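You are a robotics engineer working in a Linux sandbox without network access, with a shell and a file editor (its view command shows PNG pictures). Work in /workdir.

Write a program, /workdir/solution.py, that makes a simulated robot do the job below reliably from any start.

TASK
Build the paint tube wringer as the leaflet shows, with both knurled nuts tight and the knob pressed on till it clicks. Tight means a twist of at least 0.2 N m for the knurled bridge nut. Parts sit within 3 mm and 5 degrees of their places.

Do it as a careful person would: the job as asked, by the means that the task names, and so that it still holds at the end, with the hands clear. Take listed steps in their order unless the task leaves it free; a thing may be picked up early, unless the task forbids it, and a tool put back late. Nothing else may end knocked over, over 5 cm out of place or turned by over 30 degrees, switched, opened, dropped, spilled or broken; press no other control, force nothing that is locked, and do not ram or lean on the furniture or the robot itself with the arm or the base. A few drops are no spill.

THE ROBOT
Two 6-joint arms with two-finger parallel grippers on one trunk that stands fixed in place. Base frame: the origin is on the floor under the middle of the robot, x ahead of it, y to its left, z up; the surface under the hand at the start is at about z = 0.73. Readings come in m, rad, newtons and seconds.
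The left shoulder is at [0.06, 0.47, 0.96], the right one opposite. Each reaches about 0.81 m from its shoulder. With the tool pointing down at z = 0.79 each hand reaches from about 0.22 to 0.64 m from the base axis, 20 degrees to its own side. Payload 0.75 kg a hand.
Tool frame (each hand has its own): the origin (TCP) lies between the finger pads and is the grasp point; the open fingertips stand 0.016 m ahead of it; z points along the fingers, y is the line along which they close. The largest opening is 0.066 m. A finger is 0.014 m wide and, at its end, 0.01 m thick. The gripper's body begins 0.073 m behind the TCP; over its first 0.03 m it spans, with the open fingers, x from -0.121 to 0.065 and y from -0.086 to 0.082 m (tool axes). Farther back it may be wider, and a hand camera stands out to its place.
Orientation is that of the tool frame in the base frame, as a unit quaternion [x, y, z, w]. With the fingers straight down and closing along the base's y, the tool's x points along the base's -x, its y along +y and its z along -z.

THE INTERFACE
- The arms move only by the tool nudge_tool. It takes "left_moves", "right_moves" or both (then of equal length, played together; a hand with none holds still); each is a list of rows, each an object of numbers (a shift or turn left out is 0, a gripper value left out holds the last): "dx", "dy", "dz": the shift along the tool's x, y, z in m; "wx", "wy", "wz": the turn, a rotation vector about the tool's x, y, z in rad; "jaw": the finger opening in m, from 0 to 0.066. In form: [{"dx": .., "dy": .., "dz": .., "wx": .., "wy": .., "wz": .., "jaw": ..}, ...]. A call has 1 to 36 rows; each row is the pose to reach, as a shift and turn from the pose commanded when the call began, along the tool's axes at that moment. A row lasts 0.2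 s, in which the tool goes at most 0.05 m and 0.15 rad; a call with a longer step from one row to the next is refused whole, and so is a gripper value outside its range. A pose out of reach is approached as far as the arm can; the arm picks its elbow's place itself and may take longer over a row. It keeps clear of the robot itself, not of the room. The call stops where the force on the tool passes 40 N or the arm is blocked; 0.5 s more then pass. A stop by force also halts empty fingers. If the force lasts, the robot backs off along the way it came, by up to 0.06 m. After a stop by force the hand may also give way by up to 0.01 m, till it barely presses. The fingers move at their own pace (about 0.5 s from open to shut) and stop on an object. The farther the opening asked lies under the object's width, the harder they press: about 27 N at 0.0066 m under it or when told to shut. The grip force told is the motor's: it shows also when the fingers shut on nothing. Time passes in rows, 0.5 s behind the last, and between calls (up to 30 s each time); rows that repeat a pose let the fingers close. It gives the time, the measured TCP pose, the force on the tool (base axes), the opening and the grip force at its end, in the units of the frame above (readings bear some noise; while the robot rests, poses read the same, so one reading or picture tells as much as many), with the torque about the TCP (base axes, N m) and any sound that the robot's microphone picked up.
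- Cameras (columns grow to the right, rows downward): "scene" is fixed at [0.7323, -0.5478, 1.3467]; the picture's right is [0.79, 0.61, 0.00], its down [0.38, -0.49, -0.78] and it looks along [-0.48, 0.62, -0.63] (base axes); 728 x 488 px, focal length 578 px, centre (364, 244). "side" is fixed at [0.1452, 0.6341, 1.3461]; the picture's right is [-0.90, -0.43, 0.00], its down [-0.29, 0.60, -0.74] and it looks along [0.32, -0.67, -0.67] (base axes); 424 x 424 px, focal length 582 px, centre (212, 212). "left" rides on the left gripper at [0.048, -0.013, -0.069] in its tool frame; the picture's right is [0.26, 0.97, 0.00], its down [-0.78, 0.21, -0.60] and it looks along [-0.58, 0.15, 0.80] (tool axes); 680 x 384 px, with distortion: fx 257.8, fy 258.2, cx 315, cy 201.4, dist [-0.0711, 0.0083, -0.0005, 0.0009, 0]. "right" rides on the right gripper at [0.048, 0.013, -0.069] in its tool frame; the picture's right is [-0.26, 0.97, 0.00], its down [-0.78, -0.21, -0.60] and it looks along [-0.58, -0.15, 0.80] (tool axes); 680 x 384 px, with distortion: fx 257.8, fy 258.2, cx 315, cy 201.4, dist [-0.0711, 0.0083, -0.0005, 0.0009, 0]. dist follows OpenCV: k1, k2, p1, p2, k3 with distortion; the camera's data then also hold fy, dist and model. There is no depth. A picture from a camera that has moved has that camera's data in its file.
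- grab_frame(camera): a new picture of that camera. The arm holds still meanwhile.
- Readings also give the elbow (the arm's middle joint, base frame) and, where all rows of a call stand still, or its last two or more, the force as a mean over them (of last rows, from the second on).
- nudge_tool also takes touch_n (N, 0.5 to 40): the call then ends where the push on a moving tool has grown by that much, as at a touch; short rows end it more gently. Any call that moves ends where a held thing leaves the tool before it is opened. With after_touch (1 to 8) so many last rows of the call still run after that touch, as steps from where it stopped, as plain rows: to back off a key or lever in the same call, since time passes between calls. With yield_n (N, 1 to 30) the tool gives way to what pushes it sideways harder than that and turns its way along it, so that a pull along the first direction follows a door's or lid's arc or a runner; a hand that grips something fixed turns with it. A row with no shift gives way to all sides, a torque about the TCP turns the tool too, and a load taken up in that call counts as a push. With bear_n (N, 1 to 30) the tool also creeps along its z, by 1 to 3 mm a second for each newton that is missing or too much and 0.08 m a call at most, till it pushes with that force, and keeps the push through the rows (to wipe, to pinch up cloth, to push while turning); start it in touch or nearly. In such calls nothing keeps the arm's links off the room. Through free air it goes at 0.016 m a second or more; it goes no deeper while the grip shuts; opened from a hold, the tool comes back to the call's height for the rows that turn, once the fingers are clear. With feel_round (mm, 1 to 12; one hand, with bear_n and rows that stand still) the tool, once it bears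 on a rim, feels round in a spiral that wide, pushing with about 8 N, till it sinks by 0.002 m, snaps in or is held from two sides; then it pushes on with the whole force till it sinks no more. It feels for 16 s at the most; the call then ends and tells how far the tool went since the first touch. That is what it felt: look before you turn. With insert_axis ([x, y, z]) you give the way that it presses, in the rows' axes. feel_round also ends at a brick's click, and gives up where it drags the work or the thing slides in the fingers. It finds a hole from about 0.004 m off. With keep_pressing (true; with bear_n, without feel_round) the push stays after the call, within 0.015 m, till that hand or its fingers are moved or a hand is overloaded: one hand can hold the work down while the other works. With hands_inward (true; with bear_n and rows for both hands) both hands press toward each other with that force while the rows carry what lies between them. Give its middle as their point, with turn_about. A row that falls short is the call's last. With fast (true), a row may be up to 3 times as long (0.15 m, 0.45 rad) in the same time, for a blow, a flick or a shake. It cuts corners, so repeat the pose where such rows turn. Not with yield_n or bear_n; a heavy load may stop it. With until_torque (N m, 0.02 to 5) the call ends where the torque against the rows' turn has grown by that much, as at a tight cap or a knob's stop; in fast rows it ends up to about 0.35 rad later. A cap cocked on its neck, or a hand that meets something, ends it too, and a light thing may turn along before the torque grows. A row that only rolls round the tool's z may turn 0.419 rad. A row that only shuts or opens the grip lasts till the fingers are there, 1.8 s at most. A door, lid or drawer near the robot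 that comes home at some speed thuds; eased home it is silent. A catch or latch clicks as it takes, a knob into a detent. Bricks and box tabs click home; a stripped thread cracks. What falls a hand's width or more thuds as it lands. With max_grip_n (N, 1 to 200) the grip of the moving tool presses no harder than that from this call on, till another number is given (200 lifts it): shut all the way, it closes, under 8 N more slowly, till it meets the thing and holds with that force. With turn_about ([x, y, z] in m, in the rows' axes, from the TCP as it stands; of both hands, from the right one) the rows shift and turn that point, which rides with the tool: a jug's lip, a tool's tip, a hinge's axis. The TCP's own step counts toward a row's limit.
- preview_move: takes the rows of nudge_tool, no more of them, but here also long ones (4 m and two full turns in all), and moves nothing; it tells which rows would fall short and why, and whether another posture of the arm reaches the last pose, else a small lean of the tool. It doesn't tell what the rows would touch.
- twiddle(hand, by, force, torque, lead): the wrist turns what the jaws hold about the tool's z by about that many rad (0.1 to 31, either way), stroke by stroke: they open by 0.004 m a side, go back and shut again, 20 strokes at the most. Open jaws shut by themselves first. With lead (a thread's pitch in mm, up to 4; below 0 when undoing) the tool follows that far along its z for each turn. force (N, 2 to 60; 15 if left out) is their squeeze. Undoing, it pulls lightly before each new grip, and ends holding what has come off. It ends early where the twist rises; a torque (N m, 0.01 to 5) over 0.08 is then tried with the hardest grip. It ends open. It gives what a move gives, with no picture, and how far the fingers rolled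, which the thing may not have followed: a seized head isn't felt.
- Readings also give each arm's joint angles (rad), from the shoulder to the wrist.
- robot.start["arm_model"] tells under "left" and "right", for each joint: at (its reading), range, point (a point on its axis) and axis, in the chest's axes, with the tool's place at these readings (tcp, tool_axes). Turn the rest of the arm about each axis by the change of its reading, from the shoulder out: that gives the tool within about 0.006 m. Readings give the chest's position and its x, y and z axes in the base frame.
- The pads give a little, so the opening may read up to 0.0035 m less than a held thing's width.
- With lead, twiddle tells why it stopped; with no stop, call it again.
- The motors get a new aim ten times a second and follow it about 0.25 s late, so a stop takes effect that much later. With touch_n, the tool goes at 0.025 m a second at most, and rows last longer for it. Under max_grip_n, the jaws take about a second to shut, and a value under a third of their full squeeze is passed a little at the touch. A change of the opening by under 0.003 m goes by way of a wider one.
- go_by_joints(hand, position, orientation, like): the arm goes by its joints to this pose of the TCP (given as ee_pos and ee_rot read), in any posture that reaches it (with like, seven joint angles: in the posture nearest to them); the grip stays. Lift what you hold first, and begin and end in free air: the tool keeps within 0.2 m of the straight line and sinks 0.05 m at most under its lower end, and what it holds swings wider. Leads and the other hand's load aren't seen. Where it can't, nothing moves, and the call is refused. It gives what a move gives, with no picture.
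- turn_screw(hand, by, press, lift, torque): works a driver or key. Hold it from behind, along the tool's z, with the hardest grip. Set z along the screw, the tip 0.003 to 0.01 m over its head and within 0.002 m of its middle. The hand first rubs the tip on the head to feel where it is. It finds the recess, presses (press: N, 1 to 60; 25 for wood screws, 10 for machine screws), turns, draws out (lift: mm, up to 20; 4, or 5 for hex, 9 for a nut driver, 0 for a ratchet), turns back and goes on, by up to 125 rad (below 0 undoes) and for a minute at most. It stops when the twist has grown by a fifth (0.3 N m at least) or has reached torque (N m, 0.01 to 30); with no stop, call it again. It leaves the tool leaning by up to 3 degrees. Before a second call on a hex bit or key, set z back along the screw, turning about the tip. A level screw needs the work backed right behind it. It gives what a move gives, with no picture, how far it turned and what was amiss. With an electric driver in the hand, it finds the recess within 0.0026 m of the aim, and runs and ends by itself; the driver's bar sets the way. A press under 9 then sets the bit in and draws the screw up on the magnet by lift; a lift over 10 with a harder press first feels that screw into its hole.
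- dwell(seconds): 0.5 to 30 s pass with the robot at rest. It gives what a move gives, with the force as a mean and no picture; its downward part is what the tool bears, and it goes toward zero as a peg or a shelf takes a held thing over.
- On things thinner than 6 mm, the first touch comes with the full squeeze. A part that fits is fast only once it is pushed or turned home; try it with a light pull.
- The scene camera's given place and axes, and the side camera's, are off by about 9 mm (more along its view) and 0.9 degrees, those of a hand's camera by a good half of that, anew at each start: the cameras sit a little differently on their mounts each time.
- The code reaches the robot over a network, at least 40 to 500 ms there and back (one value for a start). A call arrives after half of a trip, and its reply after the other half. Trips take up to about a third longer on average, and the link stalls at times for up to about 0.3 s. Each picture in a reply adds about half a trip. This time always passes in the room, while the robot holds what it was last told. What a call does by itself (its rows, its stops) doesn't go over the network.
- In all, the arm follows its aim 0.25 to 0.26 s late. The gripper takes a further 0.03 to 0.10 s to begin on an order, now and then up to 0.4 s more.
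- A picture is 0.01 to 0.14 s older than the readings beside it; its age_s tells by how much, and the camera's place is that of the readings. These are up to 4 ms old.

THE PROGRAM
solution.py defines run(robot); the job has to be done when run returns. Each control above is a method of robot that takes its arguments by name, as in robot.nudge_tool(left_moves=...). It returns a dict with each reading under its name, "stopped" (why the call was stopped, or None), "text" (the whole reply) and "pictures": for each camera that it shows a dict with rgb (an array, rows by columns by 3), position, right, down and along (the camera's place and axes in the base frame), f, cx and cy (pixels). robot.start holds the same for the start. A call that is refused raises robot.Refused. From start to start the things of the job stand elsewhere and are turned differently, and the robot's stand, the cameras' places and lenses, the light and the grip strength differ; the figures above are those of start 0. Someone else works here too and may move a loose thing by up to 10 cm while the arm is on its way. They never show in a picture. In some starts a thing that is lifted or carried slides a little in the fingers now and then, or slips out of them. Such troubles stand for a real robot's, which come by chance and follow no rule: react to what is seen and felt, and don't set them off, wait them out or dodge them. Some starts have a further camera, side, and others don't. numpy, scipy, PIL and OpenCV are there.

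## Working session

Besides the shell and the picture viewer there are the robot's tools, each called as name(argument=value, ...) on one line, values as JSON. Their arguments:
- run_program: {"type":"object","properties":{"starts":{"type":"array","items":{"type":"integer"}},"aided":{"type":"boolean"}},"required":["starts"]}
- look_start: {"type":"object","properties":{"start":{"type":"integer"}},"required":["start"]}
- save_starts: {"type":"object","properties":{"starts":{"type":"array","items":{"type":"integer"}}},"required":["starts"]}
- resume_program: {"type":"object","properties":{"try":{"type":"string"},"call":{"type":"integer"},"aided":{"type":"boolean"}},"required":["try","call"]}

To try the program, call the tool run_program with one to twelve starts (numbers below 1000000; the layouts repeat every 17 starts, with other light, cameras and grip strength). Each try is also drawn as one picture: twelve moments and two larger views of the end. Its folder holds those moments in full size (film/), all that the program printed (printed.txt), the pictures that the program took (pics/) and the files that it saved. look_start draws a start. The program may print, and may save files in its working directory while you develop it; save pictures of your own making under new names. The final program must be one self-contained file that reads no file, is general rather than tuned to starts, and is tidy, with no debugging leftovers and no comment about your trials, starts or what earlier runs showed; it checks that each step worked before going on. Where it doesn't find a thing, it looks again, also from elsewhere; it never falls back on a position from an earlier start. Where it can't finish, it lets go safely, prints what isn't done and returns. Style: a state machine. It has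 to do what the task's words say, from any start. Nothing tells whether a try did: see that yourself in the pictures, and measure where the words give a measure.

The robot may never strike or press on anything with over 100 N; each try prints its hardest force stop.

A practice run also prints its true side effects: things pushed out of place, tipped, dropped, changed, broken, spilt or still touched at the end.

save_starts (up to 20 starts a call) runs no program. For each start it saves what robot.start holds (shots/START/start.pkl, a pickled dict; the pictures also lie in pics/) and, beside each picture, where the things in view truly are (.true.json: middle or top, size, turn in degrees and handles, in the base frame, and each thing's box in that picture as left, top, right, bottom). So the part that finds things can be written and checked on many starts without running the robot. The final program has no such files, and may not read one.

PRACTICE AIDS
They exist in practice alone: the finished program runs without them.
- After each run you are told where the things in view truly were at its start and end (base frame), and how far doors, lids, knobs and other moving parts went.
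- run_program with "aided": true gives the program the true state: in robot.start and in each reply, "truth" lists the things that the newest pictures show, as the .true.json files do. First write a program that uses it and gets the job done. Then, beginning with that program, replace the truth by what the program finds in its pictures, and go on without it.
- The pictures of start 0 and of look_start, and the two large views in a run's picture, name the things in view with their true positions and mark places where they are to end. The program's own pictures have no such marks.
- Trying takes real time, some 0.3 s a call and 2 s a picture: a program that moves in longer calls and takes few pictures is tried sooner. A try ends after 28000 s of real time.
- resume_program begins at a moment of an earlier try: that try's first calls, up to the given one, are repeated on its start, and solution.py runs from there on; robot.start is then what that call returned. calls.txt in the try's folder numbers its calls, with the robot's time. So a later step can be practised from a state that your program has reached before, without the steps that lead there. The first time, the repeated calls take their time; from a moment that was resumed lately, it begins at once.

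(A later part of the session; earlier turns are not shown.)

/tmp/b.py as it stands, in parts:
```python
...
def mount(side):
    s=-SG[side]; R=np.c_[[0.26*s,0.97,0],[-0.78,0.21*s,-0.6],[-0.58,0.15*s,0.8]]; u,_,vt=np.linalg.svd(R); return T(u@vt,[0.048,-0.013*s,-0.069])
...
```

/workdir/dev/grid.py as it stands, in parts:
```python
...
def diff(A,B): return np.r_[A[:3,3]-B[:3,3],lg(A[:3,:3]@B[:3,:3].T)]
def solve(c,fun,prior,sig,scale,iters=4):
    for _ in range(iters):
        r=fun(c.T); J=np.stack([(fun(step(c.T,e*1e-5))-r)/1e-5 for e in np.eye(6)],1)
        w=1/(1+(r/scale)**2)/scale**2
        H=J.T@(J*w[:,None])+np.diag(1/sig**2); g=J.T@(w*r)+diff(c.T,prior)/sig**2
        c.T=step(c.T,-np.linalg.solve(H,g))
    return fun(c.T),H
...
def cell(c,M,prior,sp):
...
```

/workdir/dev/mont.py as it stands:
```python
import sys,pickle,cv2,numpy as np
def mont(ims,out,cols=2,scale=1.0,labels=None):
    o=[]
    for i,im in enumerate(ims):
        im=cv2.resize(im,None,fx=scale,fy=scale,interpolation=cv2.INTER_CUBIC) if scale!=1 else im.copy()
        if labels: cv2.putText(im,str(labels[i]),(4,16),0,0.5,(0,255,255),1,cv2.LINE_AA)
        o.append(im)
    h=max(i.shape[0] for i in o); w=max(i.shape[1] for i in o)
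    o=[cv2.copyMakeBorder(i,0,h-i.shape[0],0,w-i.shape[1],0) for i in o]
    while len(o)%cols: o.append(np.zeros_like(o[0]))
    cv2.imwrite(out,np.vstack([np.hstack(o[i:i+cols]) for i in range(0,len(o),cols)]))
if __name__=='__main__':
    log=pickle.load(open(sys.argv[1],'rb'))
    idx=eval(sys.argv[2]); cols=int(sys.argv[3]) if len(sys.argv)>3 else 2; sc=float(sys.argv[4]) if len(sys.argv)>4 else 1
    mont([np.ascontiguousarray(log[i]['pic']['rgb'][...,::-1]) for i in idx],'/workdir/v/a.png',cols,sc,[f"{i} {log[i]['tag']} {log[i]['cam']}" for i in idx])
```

```bash
mkdir -p /workdir/src; cd /workdir/src; cat > 10_geometry.py <<'EOF'
"""Builds the paint tube wringer: rollers, bridge, two nuts, knob.

All places are kept in the work mat's frame: the origin is the middle of the mat's top face, x points away
from the robot, y to its left, z up. The mat's printed grid tells where a hand camera truly is; from that
each arm is calibrated, and the parts are measured by fitting their shapes to the edges in the pictures.
"""
import cv2
import numpy as np
from scipy.optimize import least_squares
from scipy.spatial.transform import Rotation

# ---------------------------------------------------------------------------------------------- geometry

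EX, EY, EZ = np.eye(3)
MM = 0.001
DOWN = np.diag([-1.0, 1.0, -1.0])


class Trouble(Exception):
    """A step did not work."""


def pose(rot=None, pos=None):
    out = np.eye(4)
    if rot is not None:
        out[:3, :3] = rot
    if pos is not None:
        out[:3, 3] = pos
    return out


def turn(vector):
    return cv2.Rodrigues(np.asarray(vector, float))[0]


def turn_of(rot):
    return Rotation.from_matrix(rot).as_rotvec()


def rot_y(angle):
    c, s = np.cos(angle), np.sin(angle)
    return np.array([[c, 0, s], [0, 1, 0], [-s, 0, c]])


def rot_z(angle):
    c, s = np.cos(angle), np.sin(angle)
    return np.array([[c, -s, 0], [s, c, 0], [0, 0, 1]])


def inverse(a):
    return pose(a[:3, :3].T, -a[:3, :3].T @ a[:3, 3])


def carry(a, points):
    return np.asarray(points, float) @ a[:3, :3].T + a[:3, 3]


def shifted(a, shift):
    return pose(a[:3, :3], a[:3, 3] + shift)


def stepped(a, step):
    """The pose shifted by step[:3] and turned about its own origin by step[3:], both in the outer axes."""
    return pose(turn(step[3:]) @ a[:3, :3], a[:3, 3] + step[:3])


def gap(a, b):
    """The step that takes pose b to pose a."""
    return np.r_[a[:3, 3] - b[:3, 3], turn_of(a[:3, :3] @ b[:3, :3].T)]


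def norm(v, axis=-1):
    return np.linalg.norm(v, axis=axis)


def unit(v):
    v = np.asarray(v, float)
    return v / (norm(v)[..., None] + 1e-12)


def angle_between(a, b):
    return np.arccos(np.clip(unit(a) @ unit(b), -1, 1))


def swing(a, b):
    """The least rotation that takes direction a to direction b."""
    return turn(unit(np.cross(a, b)) * angle_between(a, b))


def nearest_rotation(matrix):
    u, _, vt = np.linalg.svd(matrix)
    return u @ vt


def yaw_of(a):
    return np.arctan2(a[1, 0], a[0, 0])


def wrap(angle):
    return (angle + np.pi) % (2 * np.pi) - np.pi


EOF
cat > 20_camera.py <<'EOF'
# ---------------------------------------------------------------------------------------------- pictures

MAT_HALF = np.array([0.17, 0.26])
MAT_HEIGHT = 0.738
TABLE = -0.008
PITCH = 0.02
GRID_X = np.arange(-0.15, 0.151, PITCH)
GRID_Y = np.arange(-0.24, 0.241, PITCH)
GRID = np.array([[[x, y, 0], [0, PITCH, 0]] for x in GRID_X for y in GRID_Y[:-1]]
                + [[[x, y, 0], [PITCH, 0, 0]] for x in GRID_X[:-1] for y in GRID_Y])


def sample(image, pixels):
    """The image's values at these pixel places; zero outside it."""
    flat = pixels.reshape(-1, 2).astype(np.float32)
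    count = len(flat)
    flat = np.concatenate([flat, np.zeros((256 - count % 256, 2), np.float32)]).reshape(-1, 256, 2)
    out = cv2.remap(image, flat, None, cv2.INTER_LINEAR, borderMode=cv2.BORDER_CONSTANT)
    return out.reshape((-1,) + image.shape[2:])[:count].reshape(pixels.shape[:-1] + image.shape[2:])


def shrink(mask, size):
    return cv2.erode(mask.astype(np.uint8), np.ones((size, size), np.uint8)) > 0


def grow(mask, size):
    return cv2.dilate(mask.astype(np.uint8), np.ones((size, size), np.uint8)) > 0


class View:
    """One picture, its lens and the place of its camera."""

    def __init__(self, picture):
        self.rgb = np.asarray(picture["rgb"])
        self.focal = np.array([picture["f"], picture.get("fy", picture["f"])], float)
        self.centre = np.array([picture["cx"], picture["cy"]], float)
        self.dist = np.array(picture.get("dist", [0] * 5), float)
        axes = np.c_[picture["right"], picture["down"], picture["along"]]
        self.read = pose(nearest_rotation(axes), picture["position"])
        self.place = self.read
        self.height, self.width = self.rgb.shape[:2]
        self.located = False
        self.tool = None
        self.fingers = np.zeros((self.height, self.width), bool)

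    def smooth(self):
        return cv2.GaussianBlur(self.rgb.astype(np.float32), (0, 0), 0.8)

    def green(self):
        r, g, b = np.moveaxis(self.smooth(), 2, 0)
        total = r + g + b + 12
        return (g - r > 0.035 * total) & (g - b > 0.005 * total)

    def pale(self):
        """Pixels much brighter than the mat and of little colour, as the table's are."""
        rgb, green = self.smooth(), self.green()
        level = np.median(rgb[green].sum(1)) if green.any() else 200
        return (rgb.sum(2) > 1.5 * level) & (rgb[..., 0] < 1.45 * rgb[..., 2]) & ~green

    def _distort(self, x, y):
        k1, k2, p1, p2, k3 = self.dist
        r2 = np.minimum(x * x + y * y, 6)
        gain = 1 + r2 * (k1 + r2 * (k2 + r2 * k3))
        return gain, 2 * p1 * x * y + p2 * (r2 + 2 * x * x), p1 * (r2 + 2 * y * y) + 2 * p2 * x * y

    def project(self, points, place=None):
        place = self.place if place is None else place
        local = (np.asarray(points, float) - place[:3, 3]) @ place[:3, :3]
        depth = np.maximum(local[..., 2], 1e-4)
        x, y = local[..., 0] / depth, local[..., 1] / depth
        gain, dx, dy = self._distort(x, y)
        return np.stack([x * gain + dx, y * gain + dy], -1) * self.focal + self.centre

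    def rays(self, pixels):
        """Directions in the camera's axes."""
        seen = (np.asarray(pixels, float) - self.centre) / self.focal
        x, y = seen[..., 0], seen[..., 1]
        for _ in range(8):
            gain, dx, dy = self._distort(x, y)
            x, y = (seen[..., 0] - dx) / gain, (seen[..., 1] - dy) / gain
        return np.stack([x, y, np.ones_like(x)], -1)

    def on_plane(self, pixels, height):
        way = self.rays(pixels) @ self.place[:3, :3].T
        return self.place[:3, 3] + way * ((height - self.place[2, 3]) / np.minimum(way[..., 2], -1e-3))[..., None]

    def shows(self, points, margin=2):
        """Which of the points lie in the picture, clear of the hand's own fingers."""
        points = np.asarray(points, float)
        ahead = unit(points - self.place[:3, 3]) @ self.place[:3, 2] > 0.4
        u, v = np.moveaxis(self.project(points), -1, 0)
        inside = ahead & (u >= margin) & (v >= margin) & (u < self.width - 1 - margin) & (v < self.height - 1 - margin)
        return inside & ~self.fingers[np.where(inside, v, 0).round().astype(int), np.where(inside, u, 0).round().astype(int)]


class GridFit:
    """Finds where a camera truly is from the mat's printed grid."""

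    def __init__(self, view):
        self.view = view
        self.mat = view.green()
        self.inner = shrink(self.mat, 3).astype(np.float32)
        self.light = np.log(view.rgb.astype(np.float32).sum(2) + 20)

    def run(self, guess, blind):
        """Sets the view's place; blind means that the guess may be degrees and centimetres off."""
        view = self.view
        view.place = guess
        if blind:
            view.located = self._lock() and self._refine((4, 2)) and self._choose_cell(guess) and self._refine((2, 2))
        else:
            view.located = self._refine((4, 2, 2))
            miss = gap(view.place, guess)
            view.located = view.located and norm(miss[:3]) < 7 * MM and norm(miss[3:]) < 0.03
        if not view.located:
            view.place = guess
        return view.located

    def _lines(self, span):
        """Model points on the grid, where each was seen, and the direction across its line."""
        view = self.view
        points = GRID[:, 0, None] + GRID[:, 1, None] * np.linspace(0.12, 0.88, 13)[None, :, None]
        points = points[view.shows(points[:, 6])]
        pixels = view.project(points)
        along = pixels[:, -1] - pixels[:, 0]
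        across = unit(along[:, ::-1] * [-1, 1])
        beside = points[:, 6] + unit(points[:, -1] - points[:, 0])[:, [1, 0, 2]] * PITCH
        spacing = np.abs(((view.project(beside) - pixels[:, 6]) * across).sum(1))
        use = (sample(self.inner, pixels[:, 6]) > 0.9) & (norm(along) > 5) & (spacing > 7)
        points, pixels, across, spacing = points[use, 6], pixels[use], across[use], spacing[use]
        if len(points) == 0:
            return points, pixels[:, 6], across
        steps = np.arange(-span - 3, span + 3.01, 0.5)
        probe = pixels[:, :, None] + steps[None, None, :, None] * across[:, None, None]
        light, on_mat = sample(self.light, probe), sample(self.inner, probe) > 0.99
        light = cv2.GaussianBlur(light.reshape(-1, len(steps)), (7, 1), 1.2).reshape(light.shape)
        rise, fall = light[..., 5:-5] - light[..., :-10], light[..., 5:-5] - light[..., 10:]
        valid = on_mat[..., 5:-5] & on_mat[..., :-10] & on_mat[..., 10:]
        steps, count = steps[5:-5], valid.sum(1)
        ridge = (np.clip(np.minimum(rise, fall) / 2 + (rise + fall) / 4, -0.15, 0.15) * valid).sum(1)
        ridge = ridge / np.maximum(count, 1) * (count >= 7) * (np.abs(steps) < spacing[:, None] / 2)
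        rows, top = np.arange(len(ridge)), ridge[:, 1:-1].argmax(1) + 1
        a, b, c = ridge[rows, top - 1], ridge[rows, top], ridge[rows, top + 1]
        offset = steps[top] + 0.25 * (a - c) / np.minimum(a - 2 * b + c, -1e-9)
        good = (b > 0.008) & (b >= a) & (b >= c) & (a > 0) & (c > 0)
        return points[good], (pixels[:, 6] + offset[:, None] * across)[good], across[good]

    def _refine(self, spans):
        view, start = self.view, self.view.place
        trust = 1 / np.r_[[0.01] * 3, [0.05] * 3] ** 2
        for span in spans:
            points, seen, across = self._lines(span)
            if len(points) < 30:
                return False
            scale = span / 3 if span > 2 else 0.35

            def errors(place):
                return ((view.project(points, place) - seen) * across).sum(1)

            for _ in range(3):
                error = errors(view.place)
                slope = np.stack([(errors(stepped(view.place, e * 1e-5)) - error) / 1e-5 for e in np.eye(6)], 1)
                weight = 1 / (scale ** 2 + error ** 2)
                normal = slope.T @ (slope * weight[:, None]) + np.diag(trust)
                pull = slope.T @ (weight * error) + gap(view.place, start) * trust
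                view.place = stepped(view.place, -np.linalg.solve(normal, pull))
        view.information = normal
        close = np.abs(errors(view.place)) < 0.5
        return close.sum() >= 30 and close.mean() > 0.8

    def _ridges(self):
        """Rays through bright line pixels on the mat, and the normals of the planes that hold those lines."""
        view = self.view
        ridge = cv2.GaussianBlur(self.light, (0, 0), 0.9) - cv2.GaussianBlur(self.light, (0, 0), 2.2)
        ridge = np.clip(ridge * shrink(self.mat, 7), -0.03, 0.03)
        du, dv = cv2.Sobel(ridge, -1, 1, 0), cv2.Sobel(ridge, -1, 0, 1)
        uu, uv, vv = (cv2.GaussianBlur(k, (0, 0), 3) for k in (du * du, du * dv, dv * dv))
        v, u = np.nonzero((np.hypot(uu - vv, 2 * uv) > 0.55 * (uu + vv)) & (ridge > 0.004))
        every = max(1, len(u) // 4000)
        u, v = u[::every], v[::every]
        slant = np.arctan2(2 * uv[v, u], uu[v, u] - vv[v, u]) / 2
        rays = view.rays(np.c_[u, v])
        return unit(rays), unit(np.cross(rays, view.rays(np.c_[u - np.sin(slant), v + np.cos(slant)])))

    def _lock(self):
        """The camera's axes from the lines' directions, its height from their spacing, its place within a cell."""
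        view = self.view
        rays, normals = self._ridges()
        if len(rays) < 100:
            return False
        rot = view.place[:3, :3]
        for scale in (0.1, 0.1, 0.05, 0.05, 0.03, 0.03, 0.02, 0.02):
            turned = normals @ rot.T
            family = (np.abs(turned[:, 1]) < np.abs(turned[:, 0])).astype(int)
            error, slope = (turned * np.eye(3)[family]).sum(1), np.cross(turned, np.eye(3)[family])
            weight = 1 / (1 + (error / scale) ** 2) ** 2
            normal = slope.T @ (slope * weight[:, None]) + 1e-3 * np.eye(3)
            rot = turn(-np.linalg.solve(normal, slope.T @ (weight * error))) @ rot
        use = np.abs(error) < 0.15
        rays, family = rays[use] @ rot.T, family[use]
        if min((family == 0).sum(), (family == 1).sum()) < 20:
            return False
        x_axis, y_axis = (self._vanishing(rays[family == k], k) for k in (0, 1))
        fix = nearest_rotation(np.array([x_axis, y_axis, np.cross(x_axis, y_axis)]))
        rays = rays @ fix.T
        steep = rays[:, 2] < -0.55
        rays, family = rays[steep], family[steep]
        if min((family == 0).sum(), (family == 1).sum()) < 20:
            return False
        heights = view.place[2, 3] + np.arange(-0.03, 0.03, 0.0005)
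        spread = np.where(family == 1, rays[:, 0], rays[:, 1]) / -rays[:, 2]
        waves = np.exp(2j * np.pi * np.outer(heights, spread) / PITCH)
        waves = np.c_[waves[:, family == 1].mean(1), waves[:, family == 0].mean(1)]
        best = np.abs(waves).sum(1).argmax()
        xy = np.array([GRID_X[0], GRID_Y[0]]) - np.angle(waves[best]) * PITCH / (2 * np.pi)
        xy += PITCH * np.round((view.place[:2, 3] - xy) / PITCH)
        view.place = pose(fix @ rot, [*xy, heights[best]])
        return True

    @staticmethod
    def _vanishing(rays, k):
        """The direction near axis k about which the rays bunch most sharply into lines."""
        rays, best = rays[::max(1, len(rays) // 700)], np.zeros(2)
        for side, rise, width in ((0.005, 0.008, 0.003), (0.001, 0.0016, 0.002)):
            tries = best + np.array([[i * side, j * rise] for i in range(-5, 6) for j in range(-10, 11)])
            angles = np.arctan2(rays[:, 1 - k] - tries[:, :1] * rays[:, k], tries[:, 1:] * rays[:, k] - rays[:, 2])
            size = int(np.pi / width) + 1
            bins = np.clip((angles + np.pi / 2) / width, 0, size - 1).astype(int) + size * np.arange(len(tries))[:, None]
            counts = np.bincount(bins.ravel(), minlength=size * len(tries)).reshape(len(tries), size)
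            best = tries[((counts[:, 1:] + counts[:, :-1]) ** 2).sum(1).argmax()]
        axis = np.zeros(3)
        axis[k], axis[1 - k], axis[2] = 1, best[0], best[1]
        return unit(axis)

    def _choose_cell(self, guess):
        """The grid repeats; the mat's outline tells by how many whole cells the place is off."""
        view = self.view
        cells = np.stack(np.meshgrid(np.arange(-0.24, 0.241, PITCH), np.arange(-0.33, 0.331, PITCH), [0.0]), -1)
        cells = cells.reshape(-1, 3)
        points = cells[:, None] + np.array([[i, j, 0] for i in (-5, 0, 5) for j in (-5, 0, 5)]) * MM
        votes = sample(self.inner - 0.4 * view.pale().astype(np.float32), view.project(points))
        votes = (votes * view.shows(points)).mean(1)
        shifts = PITCH * np.array([[i, j, 0] for i in range(-3, 4) for j in range(-3, 4)])
        scores = np.array([votes[(np.abs(cells + s)[:, :2] < MAT_HALF).all(1)].sum()
                           - (norm(view.place[:3, 3] + s - guess[:3, 3]) / 0.025) ** 2 / 2 for s in shifts])
        view.place = shifted(view.place, shifts[scores.argmax()])
        return np.diff(np.sort(scores))[-1] > 1.5


def find_mat(views):
    """The mat's pose in the robot's base frame, to a centimetre or two."""
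    step = 0.005
    xs, ys = np.arange(0.0, 0.9, step), np.arange(-0.7, 0.7, step)
    best = (-np.inf, None)
    marks = [view.green().astype(np.float32) - 0.5 * view.pale().astype(np.float32) for view in views]
    for yaw in np.radians(np.arange(-30, 31, 2)):
        points = np.stack(np.meshgrid(xs, ys, [MAT_HEIGHT], indexing="ij"), -1)[:, :, 0] @ rot_z(yaw).T
        votes = sum(sample(mark, view.project(points)) * view.shows(points) for mark, view in zip(marks, views))
        size = tuple(int(n) | 1 for n in np.round(2 * MAT_HALF[::-1] / step))
        score = cv2.blur(votes.astype(np.float32), size, borderType=cv2.BORDER_CONSTANT)
        if score.max() > best[0]:
            best = (score.max(), pose(rot_z(yaw), points[score >= 0.998 * score.max()].mean(0)))
    if best[0] < 0.15:
        raise Trouble("the work mat is not in view")
    return best[1]


EOF
cat > 30_arm.py <<'EOF'
# ---------------------------------------------------------------------------------------------- arms

UPPER_ARM, ELBOW_OFFSET, FOREARM, HAND = 0.3059, 0.1959, 0.300, 0.1998
REACH = 0.592
OPEN = 0.066
ROW_KEYS = ("dx", "dy", "dz", "wx", "wy", "wz")


def forward(shoulder, q):
    """Tool pose for the angles of waist, shoulder, elbow, forearm roll, wrist bend and wrist roll."""
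    waist = rot_z(q[0])
    forearm = waist @ rot_y(q[1] + q[2])
    tool = forearm @ rot_z(q[3]) @ rot_y(q[4]) @ rot_z(q[5])
    upper = waist @ rot_y(q[1] + ELBOW_OFFSET)[:, 2]
    return pose(tool, shoulder + upper * UPPER_ARM + forearm[:, 2] * FOREARM + tool[:, 2] * HAND)


def backward(shoulder, tool):
    """The joint angles for a tool pose, with the elbow up."""
    wrist = tool[:3, 3] - tool[:3, 2] * HAND - shoulder
    span = np.clip(norm(wrist), 0.05, UPPER_ARM + FOREARM - 1e-6)
    waist, slope = np.arctan2(wrist[1], wrist[0]), np.arctan2(np.hypot(wrist[0], wrist[1]), wrist[2])
    upper = slope - np.arccos((UPPER_ARM ** 2 + span ** 2 - FOREARM ** 2) / (2 * UPPER_ARM * span)) - ELBOW_OFFSET
    fore = slope + np.arccos((FOREARM ** 2 + span ** 2 - UPPER_ARM ** 2) / (2 * FOREARM * span))
    rest = (rot_z(waist) @ rot_y(fore)).T @ tool[:3, :3]
    return np.array([waist, upper, fore - upper, np.arctan2(rest[1, 2], rest[0, 2]),
                     np.arccos(np.clip(rest[2, 2], -1, 1)), np.arctan2(rest[2, 1], -rest[2, 0])])


class Calibration:
    """Turns an arm's read joint angles into its true pose: joint zeros, the arm's foot, the camera's mount."""

    SPREAD = np.r_[0.02, 0.01, 0.01, 0.05, 0.04, 0.06, 0.03, 0.03, 0.005, 0.005, 0.005, 0.03, [0.006] * 3, [0.007] * 3]

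    def __init__(self, shoulder, base, mount):
        self.shoulder, self.base_guess, self.mount_guess = shoulder, base, mount
        self.sightings = []
        self._set(np.zeros(18))

    def _set(self, values):
        self.values, self.zeros = values, values[:6]
        self.base = stepped(self.base_guess, values[6:12])
        self.mount = stepped(self.mount_guess, values[12:])

    def tool(self, q):
        return self.base @ forward(self.shoulder, q + self.zeros)

    def joints(self, tool):
        return backward(self.shoulder, inverse(self.base) @ tool) - self.zeros

    def add(self, q, view):
        lever = np.eye(6)
        lever[:3, 3:] = np.cross(np.eye(3), view.place[:3, 2] * 0.085).T
        spread = lever @ np.linalg.inv(view.information) @ lever.T + np.diag(np.r_[[0.25 * MM] * 3, [0.0008] * 3] ** 2)
        self.sightings.append((q, view.place, np.linalg.cholesky(np.linalg.inv(spread)).T @ lever))

        def errors(values):
            self._set(values)
            misses = [weight @ gap(place, self.tool(q) @ self.mount) for q, place, weight in self.sightings]
            return np.concatenate(misses + [values / self.SPREAD])

        self._set(least_squares(errors, self.values, x_scale=self.SPREAD, loss="soft_l1", f_scale=3, max_nfev=8).x)


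class Friction:
    """How far each joint trails its command: a sag, and a dead band against the way it moves."""

    def __init__(self):
        self.state = np.c_[np.zeros(6), [4.5, 11, 5.5, 3, 3.5, 4.5]] * 1e-3
        self.spread = np.array([np.diag([5e-3, 2.5e-3]) ** 2] * 6)

    def lag(self, ways):
        return self.state[:, 0] + ways * self.state[:, 1]

    def unsettle(self, amount):
        self.spread += np.diag([amount, amount / 3]) ** 2

    def learn(self, ways, lags, noise):
        for j in np.nonzero(np.abs(ways) > 0.9)[0]:
            row = np.array([1, ways[j]])
            gain = self.spread[j] @ row / (row @ self.spread[j] @ row + noise ** 2)
            self.state[j] += gain * np.clip(lags[j] - row @ self.state[j], -0.012, 0.012)
            self.spread[j] -= np.outer(gain, row @ self.spread[j])
        self.state[:, 1] = np.clip(self.state[:, 1], 0.001, 0.03)


class Arm:
    """One arm with its camera. Poses given to it and taken from it are true ones, in the mat's frame."""

    def __init__(self, robot, side, mat):
        start = robot.start
        self.robot, self.side = robot, side
        self.outward = 1 if side == "left" else -1
        self.shoulder = np.array(start["chest position"]) + start["arm_model"][side]["point"][1]
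        self.note(start)
        self.command = self.read
        self.model = Calibration(self.shoulder, inverse(mat), inverse(self.read) @ View(start["pictures"][side]).read)
        self.friction = Friction()
        self.ways = np.zeros(6)
        self.aim = self.q
        self.touch_up = np.eye(4)

    def note(self, reply):
        self.read = pose(Rotation.from_quat(reply[self.side + "_ee_rot"]).as_matrix(), reply[self.side + "_ee_pos"])
        self.q = backward(self.shoulder, self.read)
        self.opening = reply[self.side + "_gripper_width"]
        self.force = np.array(reply.get(self.side + "_mean force", reply[self.side + "_contact_force"]))
        self.reply = reply
        return reply

    @property
    def tool(self):
        return self.touch_up @ self.model.tool(self.q)

    @property
    def root(self):
        return carry(self.model.base, self.shoulder)

    def joints(self, tool):
        return self.model.joints(inverse(self.touch_up) @ tool)

    def stretch(self, tool):
        return norm(tool[:3, 3] - tool[:3, 2] * HAND - self.root)

    def reaches(self, tool, limit=REACH):
        if not 0.25 < self.stretch(tool) < limit:
            return False
        q = self.joints(tool)
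        return q[1] < 1.17 and abs(q[3]) < 2.0 and 0.3 < q[4] < 2.1 and abs(q[5]) < 2.95

    def look(self, learn=False):
        """A picture from the hand camera, with the camera's true place."""
        view = View(self.robot.grab_frame(camera=self.side)["pictures"][self.side])
        self.read = view.read @ inverse(self.model.mount_guess)
        self.q = backward(self.shoulder, self.read)
        guess = self.model.tool(self.q) @ self.model.mount
        fit = GridFit(view)
        if len(self.model.sightings) < 6 or not fit.run(guess, blind=False):
            fit.run(guess, blind=True)
            if len(self.model.sightings) >= 6 and norm(gap(view.place, guess)[:3]) > 8 * MM:
                view.place, view.located = guess, False
        if view.located and learn:
            self.model.add(self.q, view)
        elif view.located:
            self.touch_up = view.place @ inverse(guess)
        else:
            view.place = self.touch_up @ guess
        view.tool = view.place @ inverse(self.model.mount)
        return view

    def _route(self, start, goal, speed):
        """Joint angles along a straight line of the tool; the wrist roll goes the way its range allows."""
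        a, b = forward(self.shoulder, start), forward(self.shoulder, goal)
        tip = turn_of(swing(a[:3, 2], b[:3, 2]))
        spin = abs(goal[5] - start[5]) + abs(goal[0] - start[0]) + abs(goal[3] - start[3]) + norm(tip)
        count = max(norm(b[:3, 3] - a[:3, 3]) / speed, spin / min(0.12, speed * 8))
        shares = np.arange(1, int(count) + 2) / (int(count) + 1)
        if count > 4:
            shares = np.r_[shares[0] / 3, shares[:-1], 1 - shares[0] / 3, 1 - shares[0] / 9, 1]
        route = []
        for share in shares:
            q = backward(self.shoulder, pose(turn(tip * share) @ a[:3, :3], a[:3, 3] + share * (b - a)[:3, 3]))
            q[5] = start[5] + share * (goal[5] - start[5])
            route.append(q)
        return route

    def _send(self, commands, **options):
        """Plays commanded poses, split where a step or a call would be too long. True if all were played."""
        poses, last = [], self.command
        for command in commands:
            step = gap(command, last)
            parts = int(max(norm(step[:3]) / 0.048, norm(step[3:]) / 0.145)) + 1
            poses += [stepped(last, step * (k + 1) / parts) for k in range(parts)]
            last = command
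        while poses:
            batch, poses = poses[:36], poses[36:]
            local = [inverse(self.command) @ p for p in batch]
            rows = [dict(zip(ROW_KEYS, np.r_[p[:3, 3], turn_of(p[:3, :3])].tolist())) for p in local]
            reply = self.note(self.robot.nudge_tool(**{self.side + "_moves": rows}, **options))
            if reply["stopped"] or "short" in reply["text"]:
                self.command = self.read
                return False
            self.command = batch[-1]
        return True

    def move(self, *goals, speed=0.03, free=True, wait=1):
        """Goes straight from goal to goal, each joint led by its friction. Not free: the tool may touch something."""
        route = [self.q if free else self.aim]
        for goal in goals:
            route += self._route(route[-1], self.joints(goal), speed)
        commands, held = [], route[0].copy()
        for q in route[1:]:
            moving = np.abs(q - held) > 0.0006
            self.ways = np.where(moving, np.sign(q - held), self.ways)
            held = np.where(moving, q, held)
            commands.append(forward(self.shoulder, q + self.friction.lag(self.ways)))
        travel = np.abs(route[-1] - route[0]).max()
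        self.aim = route[-1]
        done = self._send(commands + commands[-1:] * wait)
        self.friction.unsettle(0.0008 + 0.006 * min(travel, 0.6))
        if done and free:
            lags = backward(self.shoulder, self.command) - self.q
            self.friction.learn(self.ways, lags, 0.0015 + 0.12 * min(speed, travel / 3))
        return done

    def settle(self, goal, within=0.5 * MM, point=(0, 0, 0), up=0.8 * MM, tries=8):
        """Corrects the pose till a point that rides with the tool is where the goal puts it."""
        for _ in range(tries):
            miss = carry(goal, point) - carry(self.tool, point)
            if norm(miss[:2]) < within and abs(miss[2]) < max(up, within) and norm(gap(goal, self.tool)[3:]) < 0.008 + 6 * within:
                return True
            self.move(goal, speed=0.008)
        return False

    def set_jaws(self, opening, squeeze=None):
        options = {} if squeeze is None else {"max_grip_n": squeeze}
        return self.note(self.robot.nudge_tool(**{self.side + "_moves": [{"jaw": float(opening)}] * 3}, **options))

    def reset_command(self, goal=None):
        """Goes by the joints to a pose in free air, so that the commanded pose is known exactly again."""
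        self.aim = self.q if goal is None else self.joints(goal)
        self.command = forward(self.shoulder, self.aim + self.friction.lag(0))
        self.ways = np.zeros(6)
        self.note(self.robot.go_by_joints(hand=self.side, position=self.command[:3, 3].tolist(),
                                          orientation=Rotation.from_matrix(self.command[:3, :3]).as_quat().tolist(),
                                          like=self.reply[self.side + "_joint angles"]))


EOF
cat > /workdir/build.sh <<'EOF'
#!/bin/bash
# joins src/ into dev/main.py
cd /workdir; cat src/[0-9]*.py > dev/main.py
EOF
chmod +x /workdir/build.sh; /workdir/build.sh; cd /workdir; cat > /tmp/e.py <<'EOF'
import sys,pickle,json,time; sys.path.insert(0,'/workdir/dev')
from main import *
np.set_printoptions(precision=1,suppress=True,linewidth=170)
for s in range(17):
    d=pickle.load(open(f'/workdir/shots/{s}/start.pkl','rb'))
    M=[t['centre'] for t in json.load(open(f'/workdir/shots/{s}/pics/000_scene.true.json'))['things'] if 'mat' in t['name']][0]
    t=time.time(); out=[]
    for cams in (['scene'],['scene','left','right'],['scene','side','left','right']):
        m=find_mat([View(d['pictures'][c]) for c in cams]); out+=[(m[:2,3]-M[:2])*1e3,round(np.degrees(yaw_of(m)))]
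    v=View(d['pictures']['scene']); g=inverse(m)@v.read; ok=GridFit(v).run(g,True); e=gap(v.place,inverse(pose(None,[M[0],M[1],0.738]))@v.read)
    print(s,*out,ok,e[:3]*1e3,np.degrees(e[3:]),round(time.time()-t,1))
EOF
python3 /tmp/e.py
```

```text
0 [ 10. -10.] 0 [10. -5.] 0 [-5.  0.] 0 False [ 5. -0.  0.] [0. 0. 0.] 2.7
1 [  5. -15.] 0 [  5. -15.] 0 [ 0. -5.] 0 False [-0.  5.  0.] [0. 0. 0.] 2.7
2 [  5.  -22.5] 0 [8.2 2.7] -2 [5.  7.5] 0 False [-5.  -7.5  0. ] [0. 0. 0.] 2.5
3 [-40.  10.] 0 [12.5 10. ] 0 [12.5 15. ] 0 True [-3.4  1.5 14.1] [ 0.  -0.8  0.7] 4.1
4 [-10.   5.] 0 [-5.9  0.1] 2 [-2.5 -1.4] 2 False [-13.   -4.5   0. ] [-0. -0. -2.] 4.0
5 [-5.  0.] 0 [-4.5  4.3] 2 [-5.  0.] 0 True [-41.2   3.7   0.8] [-0.6 -0.  -0.8] 1.9
6 [-5. 15.] 0 [-6.1  0.3] 4 [-2.7 -3.7] 2 True [-6.   1.5 -2.9] [-0.6 -0.7  0.2] 2.8
7 [ 0. 15.] 0 [-2.6  7.7] 2 [-5.  5.] 0 True [ 5.8  3.2 -9. ] [-0.7 -0.4 -1.2] 2.7
8 [-10.  10.] 0 [-10.    7.5] 0 [-10.    2.5] 0 False [10.  -2.5  0. ] [0. 0. 0.] 1.9
9 [  5. -30.] 0 [ 0.  -2.5] 0 [-2.5 -7.5] 0 False [2.5 7.5 0. ] [0. 0. 0.] 2.2
10 [23.3 26.7] 0 [20.  0.] 0 [10.  0.] 0 False [-10.  -0.   0.] [0. 0. 0.] 1.9
11 [-5.  -2.5] 0 [0. 0.] 0 [ 0.  -2.5] 0 False [0.  2.5 0. ] [0. 0. 0.] 2.3
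12 [-17.5 -20. ] 0 [-10.  -5.] 0 [-5.  -7.5] 0 False [5.  7.5 0. ] [0. 0. 0.] 2.6
13 [ 10. -10.] 0 [ 7.5 -7.5] 0 [13.3 -6.7] 0 True [-7.2 -0.3 -0.1] [ 0.2 -0.   0.4] 2.8
14 [ 2.5 -5. ] 0 [-5. -5.] 0 [-5.  -7.5] 0 False [5.  7.5 0. ] [0. 0. 0.] 2.4
15 [2.5 0. ] 0 [ 1.3 -9.6] 2 [ 0.  -2.5] 0 True [ 1.2 -1.8  0.8] [ 0.1  0.7 -0.3] 2.1
16 [10.  -7.5] 0 [5. 0.] 0 [5. 0.] 0 False [-5. -0.  0.] [0. 0. 0.] 2.3
```

```bash
cd /workdir; cat > /tmp/f.py <<'EOF'
import sys,pickle,json,time; sys.path.insert(0,'/workdir/dev')
from main import *
from mont import mont
np.set_printoptions(precision=3,suppress=True,linewidth=170)
def V(s,c='scene'): return View(pickle.load(open(f'/workdir/shots/{s}/start.pkl','rb'))['pictures'][c])
for s,px in ((0,[(483,76),(0,362),(483,105)]),(15,[(177,28),(167,400)]),(3,[(641,135),(232,485)]),(9,[(620,82),(548,440)]),(11,[(326,123),(720,370)]),(2,[(597,62),(570,480)])):
    for z in (0.81,0.83): print(s,z,V(s).on_plane(np.array(px,float),z)[:,:2].ravel())
ims=[]
for s,c,side in((9,'scene','left'),(13,'scene','right'),(12,'scene','right'),(0,'scene','right'),(8,'scene','right'),(14,'scene','left')):
    d=pickle.load(open(f'/workdir/shots/{s}/start.pkl','rb')); v=V(s,c)
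    G=pose(Rotation.from_quat(d[side+'_ee_rot']).as_matrix(),d[side+'_ee_pos'])
    im=cv2.resize(v.rgb[...,::-1],None,fx=2,fy=2,interpolation=cv2.INTER_CUBIC); im=np.clip(255*(im/255.)**0.6,0,255).astype(np.uint8)
    B=np.array([[x,y,z] for x in(-.121,.065) for y in(-.086,.082) for z in(-.073,-.103)])
    uv=(v.project(carry(G,B))*2).astype(int)
    for i in range(8):
        for k in(1,2,4):
            if not i&k: cv2.line(im,tuple(uv[i].tolist()),tuple(uv[i|k].tolist()),(0,255,0),1)
    t=(v.project(G[:3,3])*2).astype(int); cv2.drawMarker(im,tuple(t.tolist()),(0,255,255))
    c0=(v.project(carry(G,[-0.02,0,-0.08]))*2).astype(int); im=cv2.copyMakeBorder(im,250,250,250,250,0)
    ims.append(im[c0[1]+20:c0[1]+480,c0[0]:c0[0]+500])
mont(ims,'/workdir/v/a.png',3)
EOF
python3 /tmp/f.py
```

```text
0 0.81 [ 0.157  0.644  0.119 -0.46   0.232  0.507]
0 0.83 [ 0.179  0.6    0.141 -0.463  0.251  0.468]
15 0.81 [ 0.162  0.625  0.185 -0.277]
15 0.83 [ 0.168  0.575  0.189 -0.293]
3 0.81 [ 0.148 -0.615  0.127  0.472]
3 0.83 [ 0.141 -0.593  0.121  0.473]
9 0.81 [ 0.281 -0.681  0.169  0.311]
9 0.83 [ 0.275 -0.624  0.168  0.329]
11 0.81 [ 0.137 -0.627  0.064  0.482]
11 0.83 [ 0.154 -0.603  0.083  0.477]
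2 0.81 [ 0.161 -0.713  0.18   0.316]
2 0.83 [ 0.164 -0.662  0.183  0.331]
```

View /workdir/v/a.png

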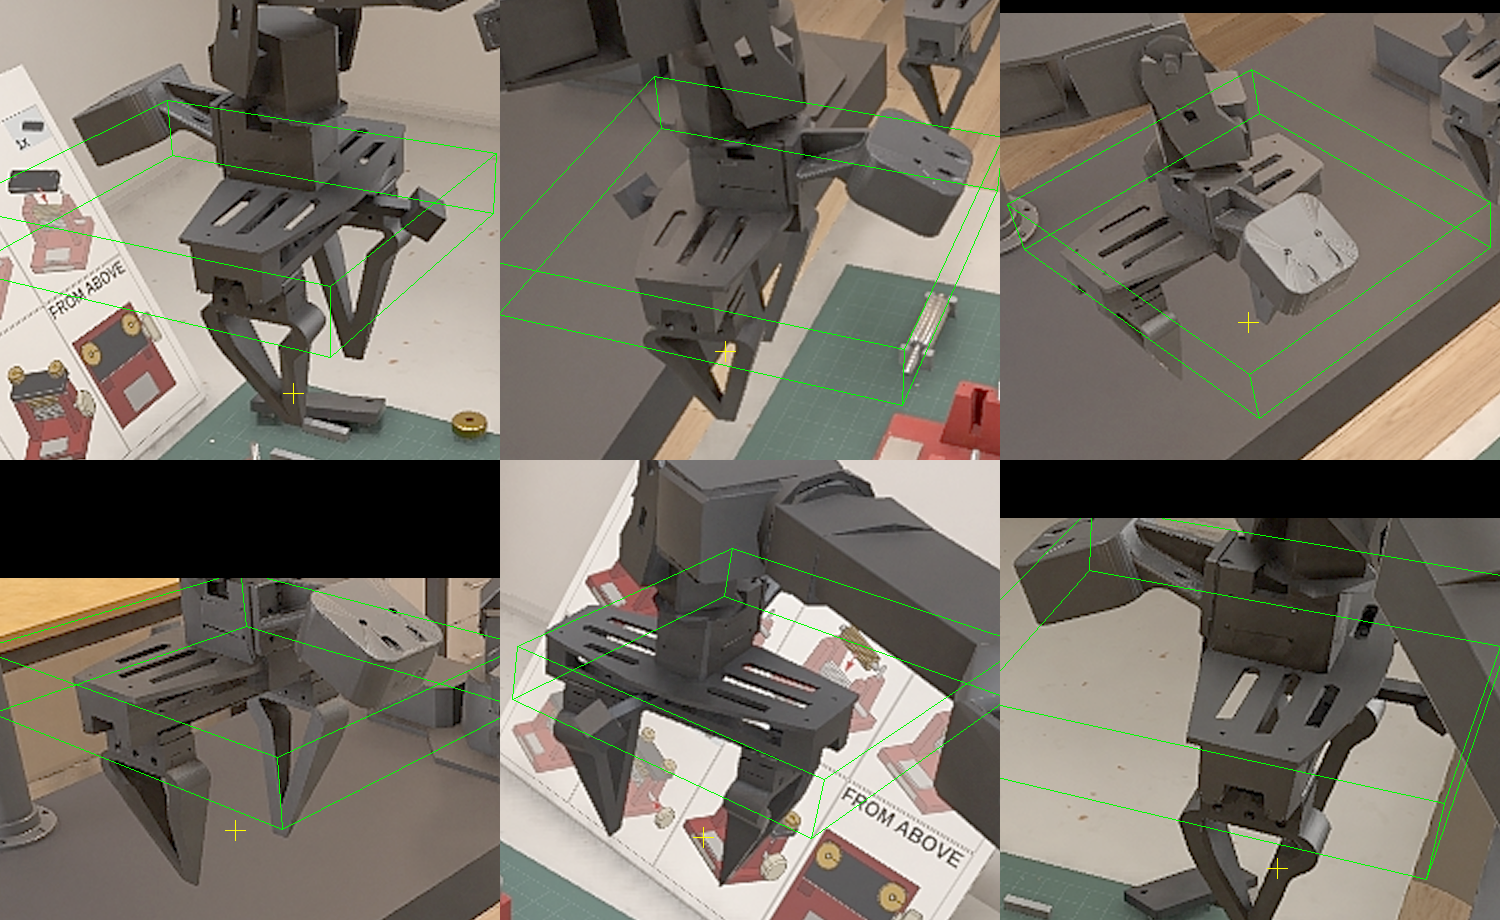

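```bash
cd /workdir; cat > dev/harness.py <<'EOF'
"""dev only: logs views, counts calls, pickles state"""
import pickle, sys, os, time, numpy as np
np.set_printoptions(precision=2,suppress=True,linewidth=190)
class Proxy:
    def __init__(s,robot): s._r=robot; s.start=robot.start; s.Refused=robot.Refused; s.n=0; s.truth=robot.start.get('truth'); s.f=open('replies.txt','a')
    def __getattr__(s,k):
        if k.startswith('__'): raise AttributeError(k)
        def f(**kw):
            s.n+=1
            r=getattr(s._r,k)(**kw)
            if r.get('truth'): s.truth=r['truth']
            t=[l for l in r['text'].splitlines() if not l.startswith(('chest','left_elbow','right_elbow','left joints','right joints','truth'))]
            print(s.n,k,{a:(b if not a.endswith('moves') else len(b)) for a,b in kw.items()},' | '.join(t),file=s.f,flush=True)
            return r
        return f
class P(pickle.Pickler):
    def persistent_id(s,o): return 'robot' if isinstance(o,Proxy) else None
def dump(o,name):
    with open(name,'wb') as f: P(f).dump(o)
def load(name,robot=None):
    class U(pickle.Unpickler):
        def persistent_load(s,i): return robot
    with open(name,'rb') as f: return U(f).load()
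VIEWS=[]
def log_views(main):
    look=main.Arm.look
    def f(self,*a,**k):
        v=look(self,*a,**k); v.side=self.side; v.call=self.robot.n; v.opening=self.opening; v.truth=self.robot.truth; v.mount=self.model.mount
        os.makedirs('views',exist_ok=True); dump(v,f'views/{v.call:04d}.pkl'); return v
    main.Arm.look=f
def views(run):
    import glob
    return [load(f) for f in sorted(glob.glob(f'/workdir/runs/{run}/views/*.pkl'))]
EOF
cat > dev/exp.py <<'EOF'
from main import *
import harness as H, main
def ori(yaw=0,pitch=0,roll=0): return rot_z(np.radians(yaw))@DOWN@rot_y(np.radians(pitch))@turn([np.radians(roll),0,0])
def vantage(arm,target,dist,yaw,lean):
    """tool pose looking at the target"""
    R=turn(lean)@rot_z(yaw)@DOWN; C=R@arm.model.mount[:3,:3]
    G=pose(R,target-dist*(C@unit([0,-0.3,1]))-R@arm.model.mount[:3,3]); return G
TOUR=((0.30,0,0,0),(0.26,-50,0,0),(0.22,-100,0,0),(0.22,-40,20,0),(0.22,-10,0,25),(0.22,20,-15,0),(0.22,60,0,0),(0.22,100,0,-10),(0.22,40,10,-20),(0.2,0,0,0))
def calibrate(arm):
    for dist,yaw,lx,ly in TOUR:
        o=arm.outward; az=np.arctan2(*(-arm.root[1::-1]))
        for k in range(12):
            G=vantage(arm,np.array([0,0.06*o,0])+unit(arm.root*[1,1,0])*0.02*k,dist,az+np.radians(yaw)*o,rot_z(az)@np.radians([lx*o,ly,0]))
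            if arm.reaches(G,0.57): break
        else: print('skip'); continue
        G[2,3]=max(G[2,3],0.135)
        arm.move(G,wait=2); pre=arm.model.tool(arm.q)@arm.model.mount; v=arm.look(learn=True); e=gap(v.place,arm.model.tool(arm.q)@arm.model.mount); e0=gap(v.place,pre)
        print(arm.side,v.located,'pre',e0[:3]*1e3,np.degrees(e0[3:]),'post',e[:3]*1e3,'mount',arm.model.values[12:15]*1e3)
def setup(robot):
    robot=H.Proxy(robot); H.log_views(main)
    mat=find_mat([View(p) for p in robot.start['pictures'].values()])
    L,R=Arm(robot,'left',mat),Arm(robot,'right',mat)
    return robot,L,R
def park(a): return a.model.base@pose(DOWN,[0.33,0.45*a.outward,1.0])
EOF
cat > solution.py <<'EOF'
import sys; sys.path.insert(0,'/workdir/dev')
from exp import *
def run(robot):
    robot,L,R=setup(robot)
    for a in(L,R): a.reset_command()
    R.move(park(R)); calibrate(L); L.move(park(L)); calibrate(R); R.move(park(R))
    H.dump((L,R),f'state_{robot.n}.pkl'); print('calls',robot.n)
    a=L if L.stretch(pose(DOWN,[0,0,0.1]))<R.stretch(pose(DOWN,[0,0,0.1])) else R
    for G in (pose(ori(-90),[0.02,0,0.16]),pose(ori(-90),[0.02,0,0.13]),pose(ori(-90),[0.023,0.002,0.13]),pose(ori(0),[-0.06,0.1*a.outward,0.1]),pose(ori(0),[-0.06,0.1*a.outward,0.05])):
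        print('goal',a.side,round(a.stretch(G),3))
        for i in range(6):
            a.move(G,speed=0.03 if i==0 else 0.008); e=gap(a.tool,G); print('  ',e[:3]*1e3,np.degrees(e[3:]),(a.q-a.aim)*1e3,a.ways)
        v=a.look(); e=gap(a.tool,G); print('  seen',v.located,e[:3]*1e3,'c',a.friction.state[:,0]*1e3,'h',a.friction.state[:,1]*1e3)
EOF
```

```text
(no output)
```

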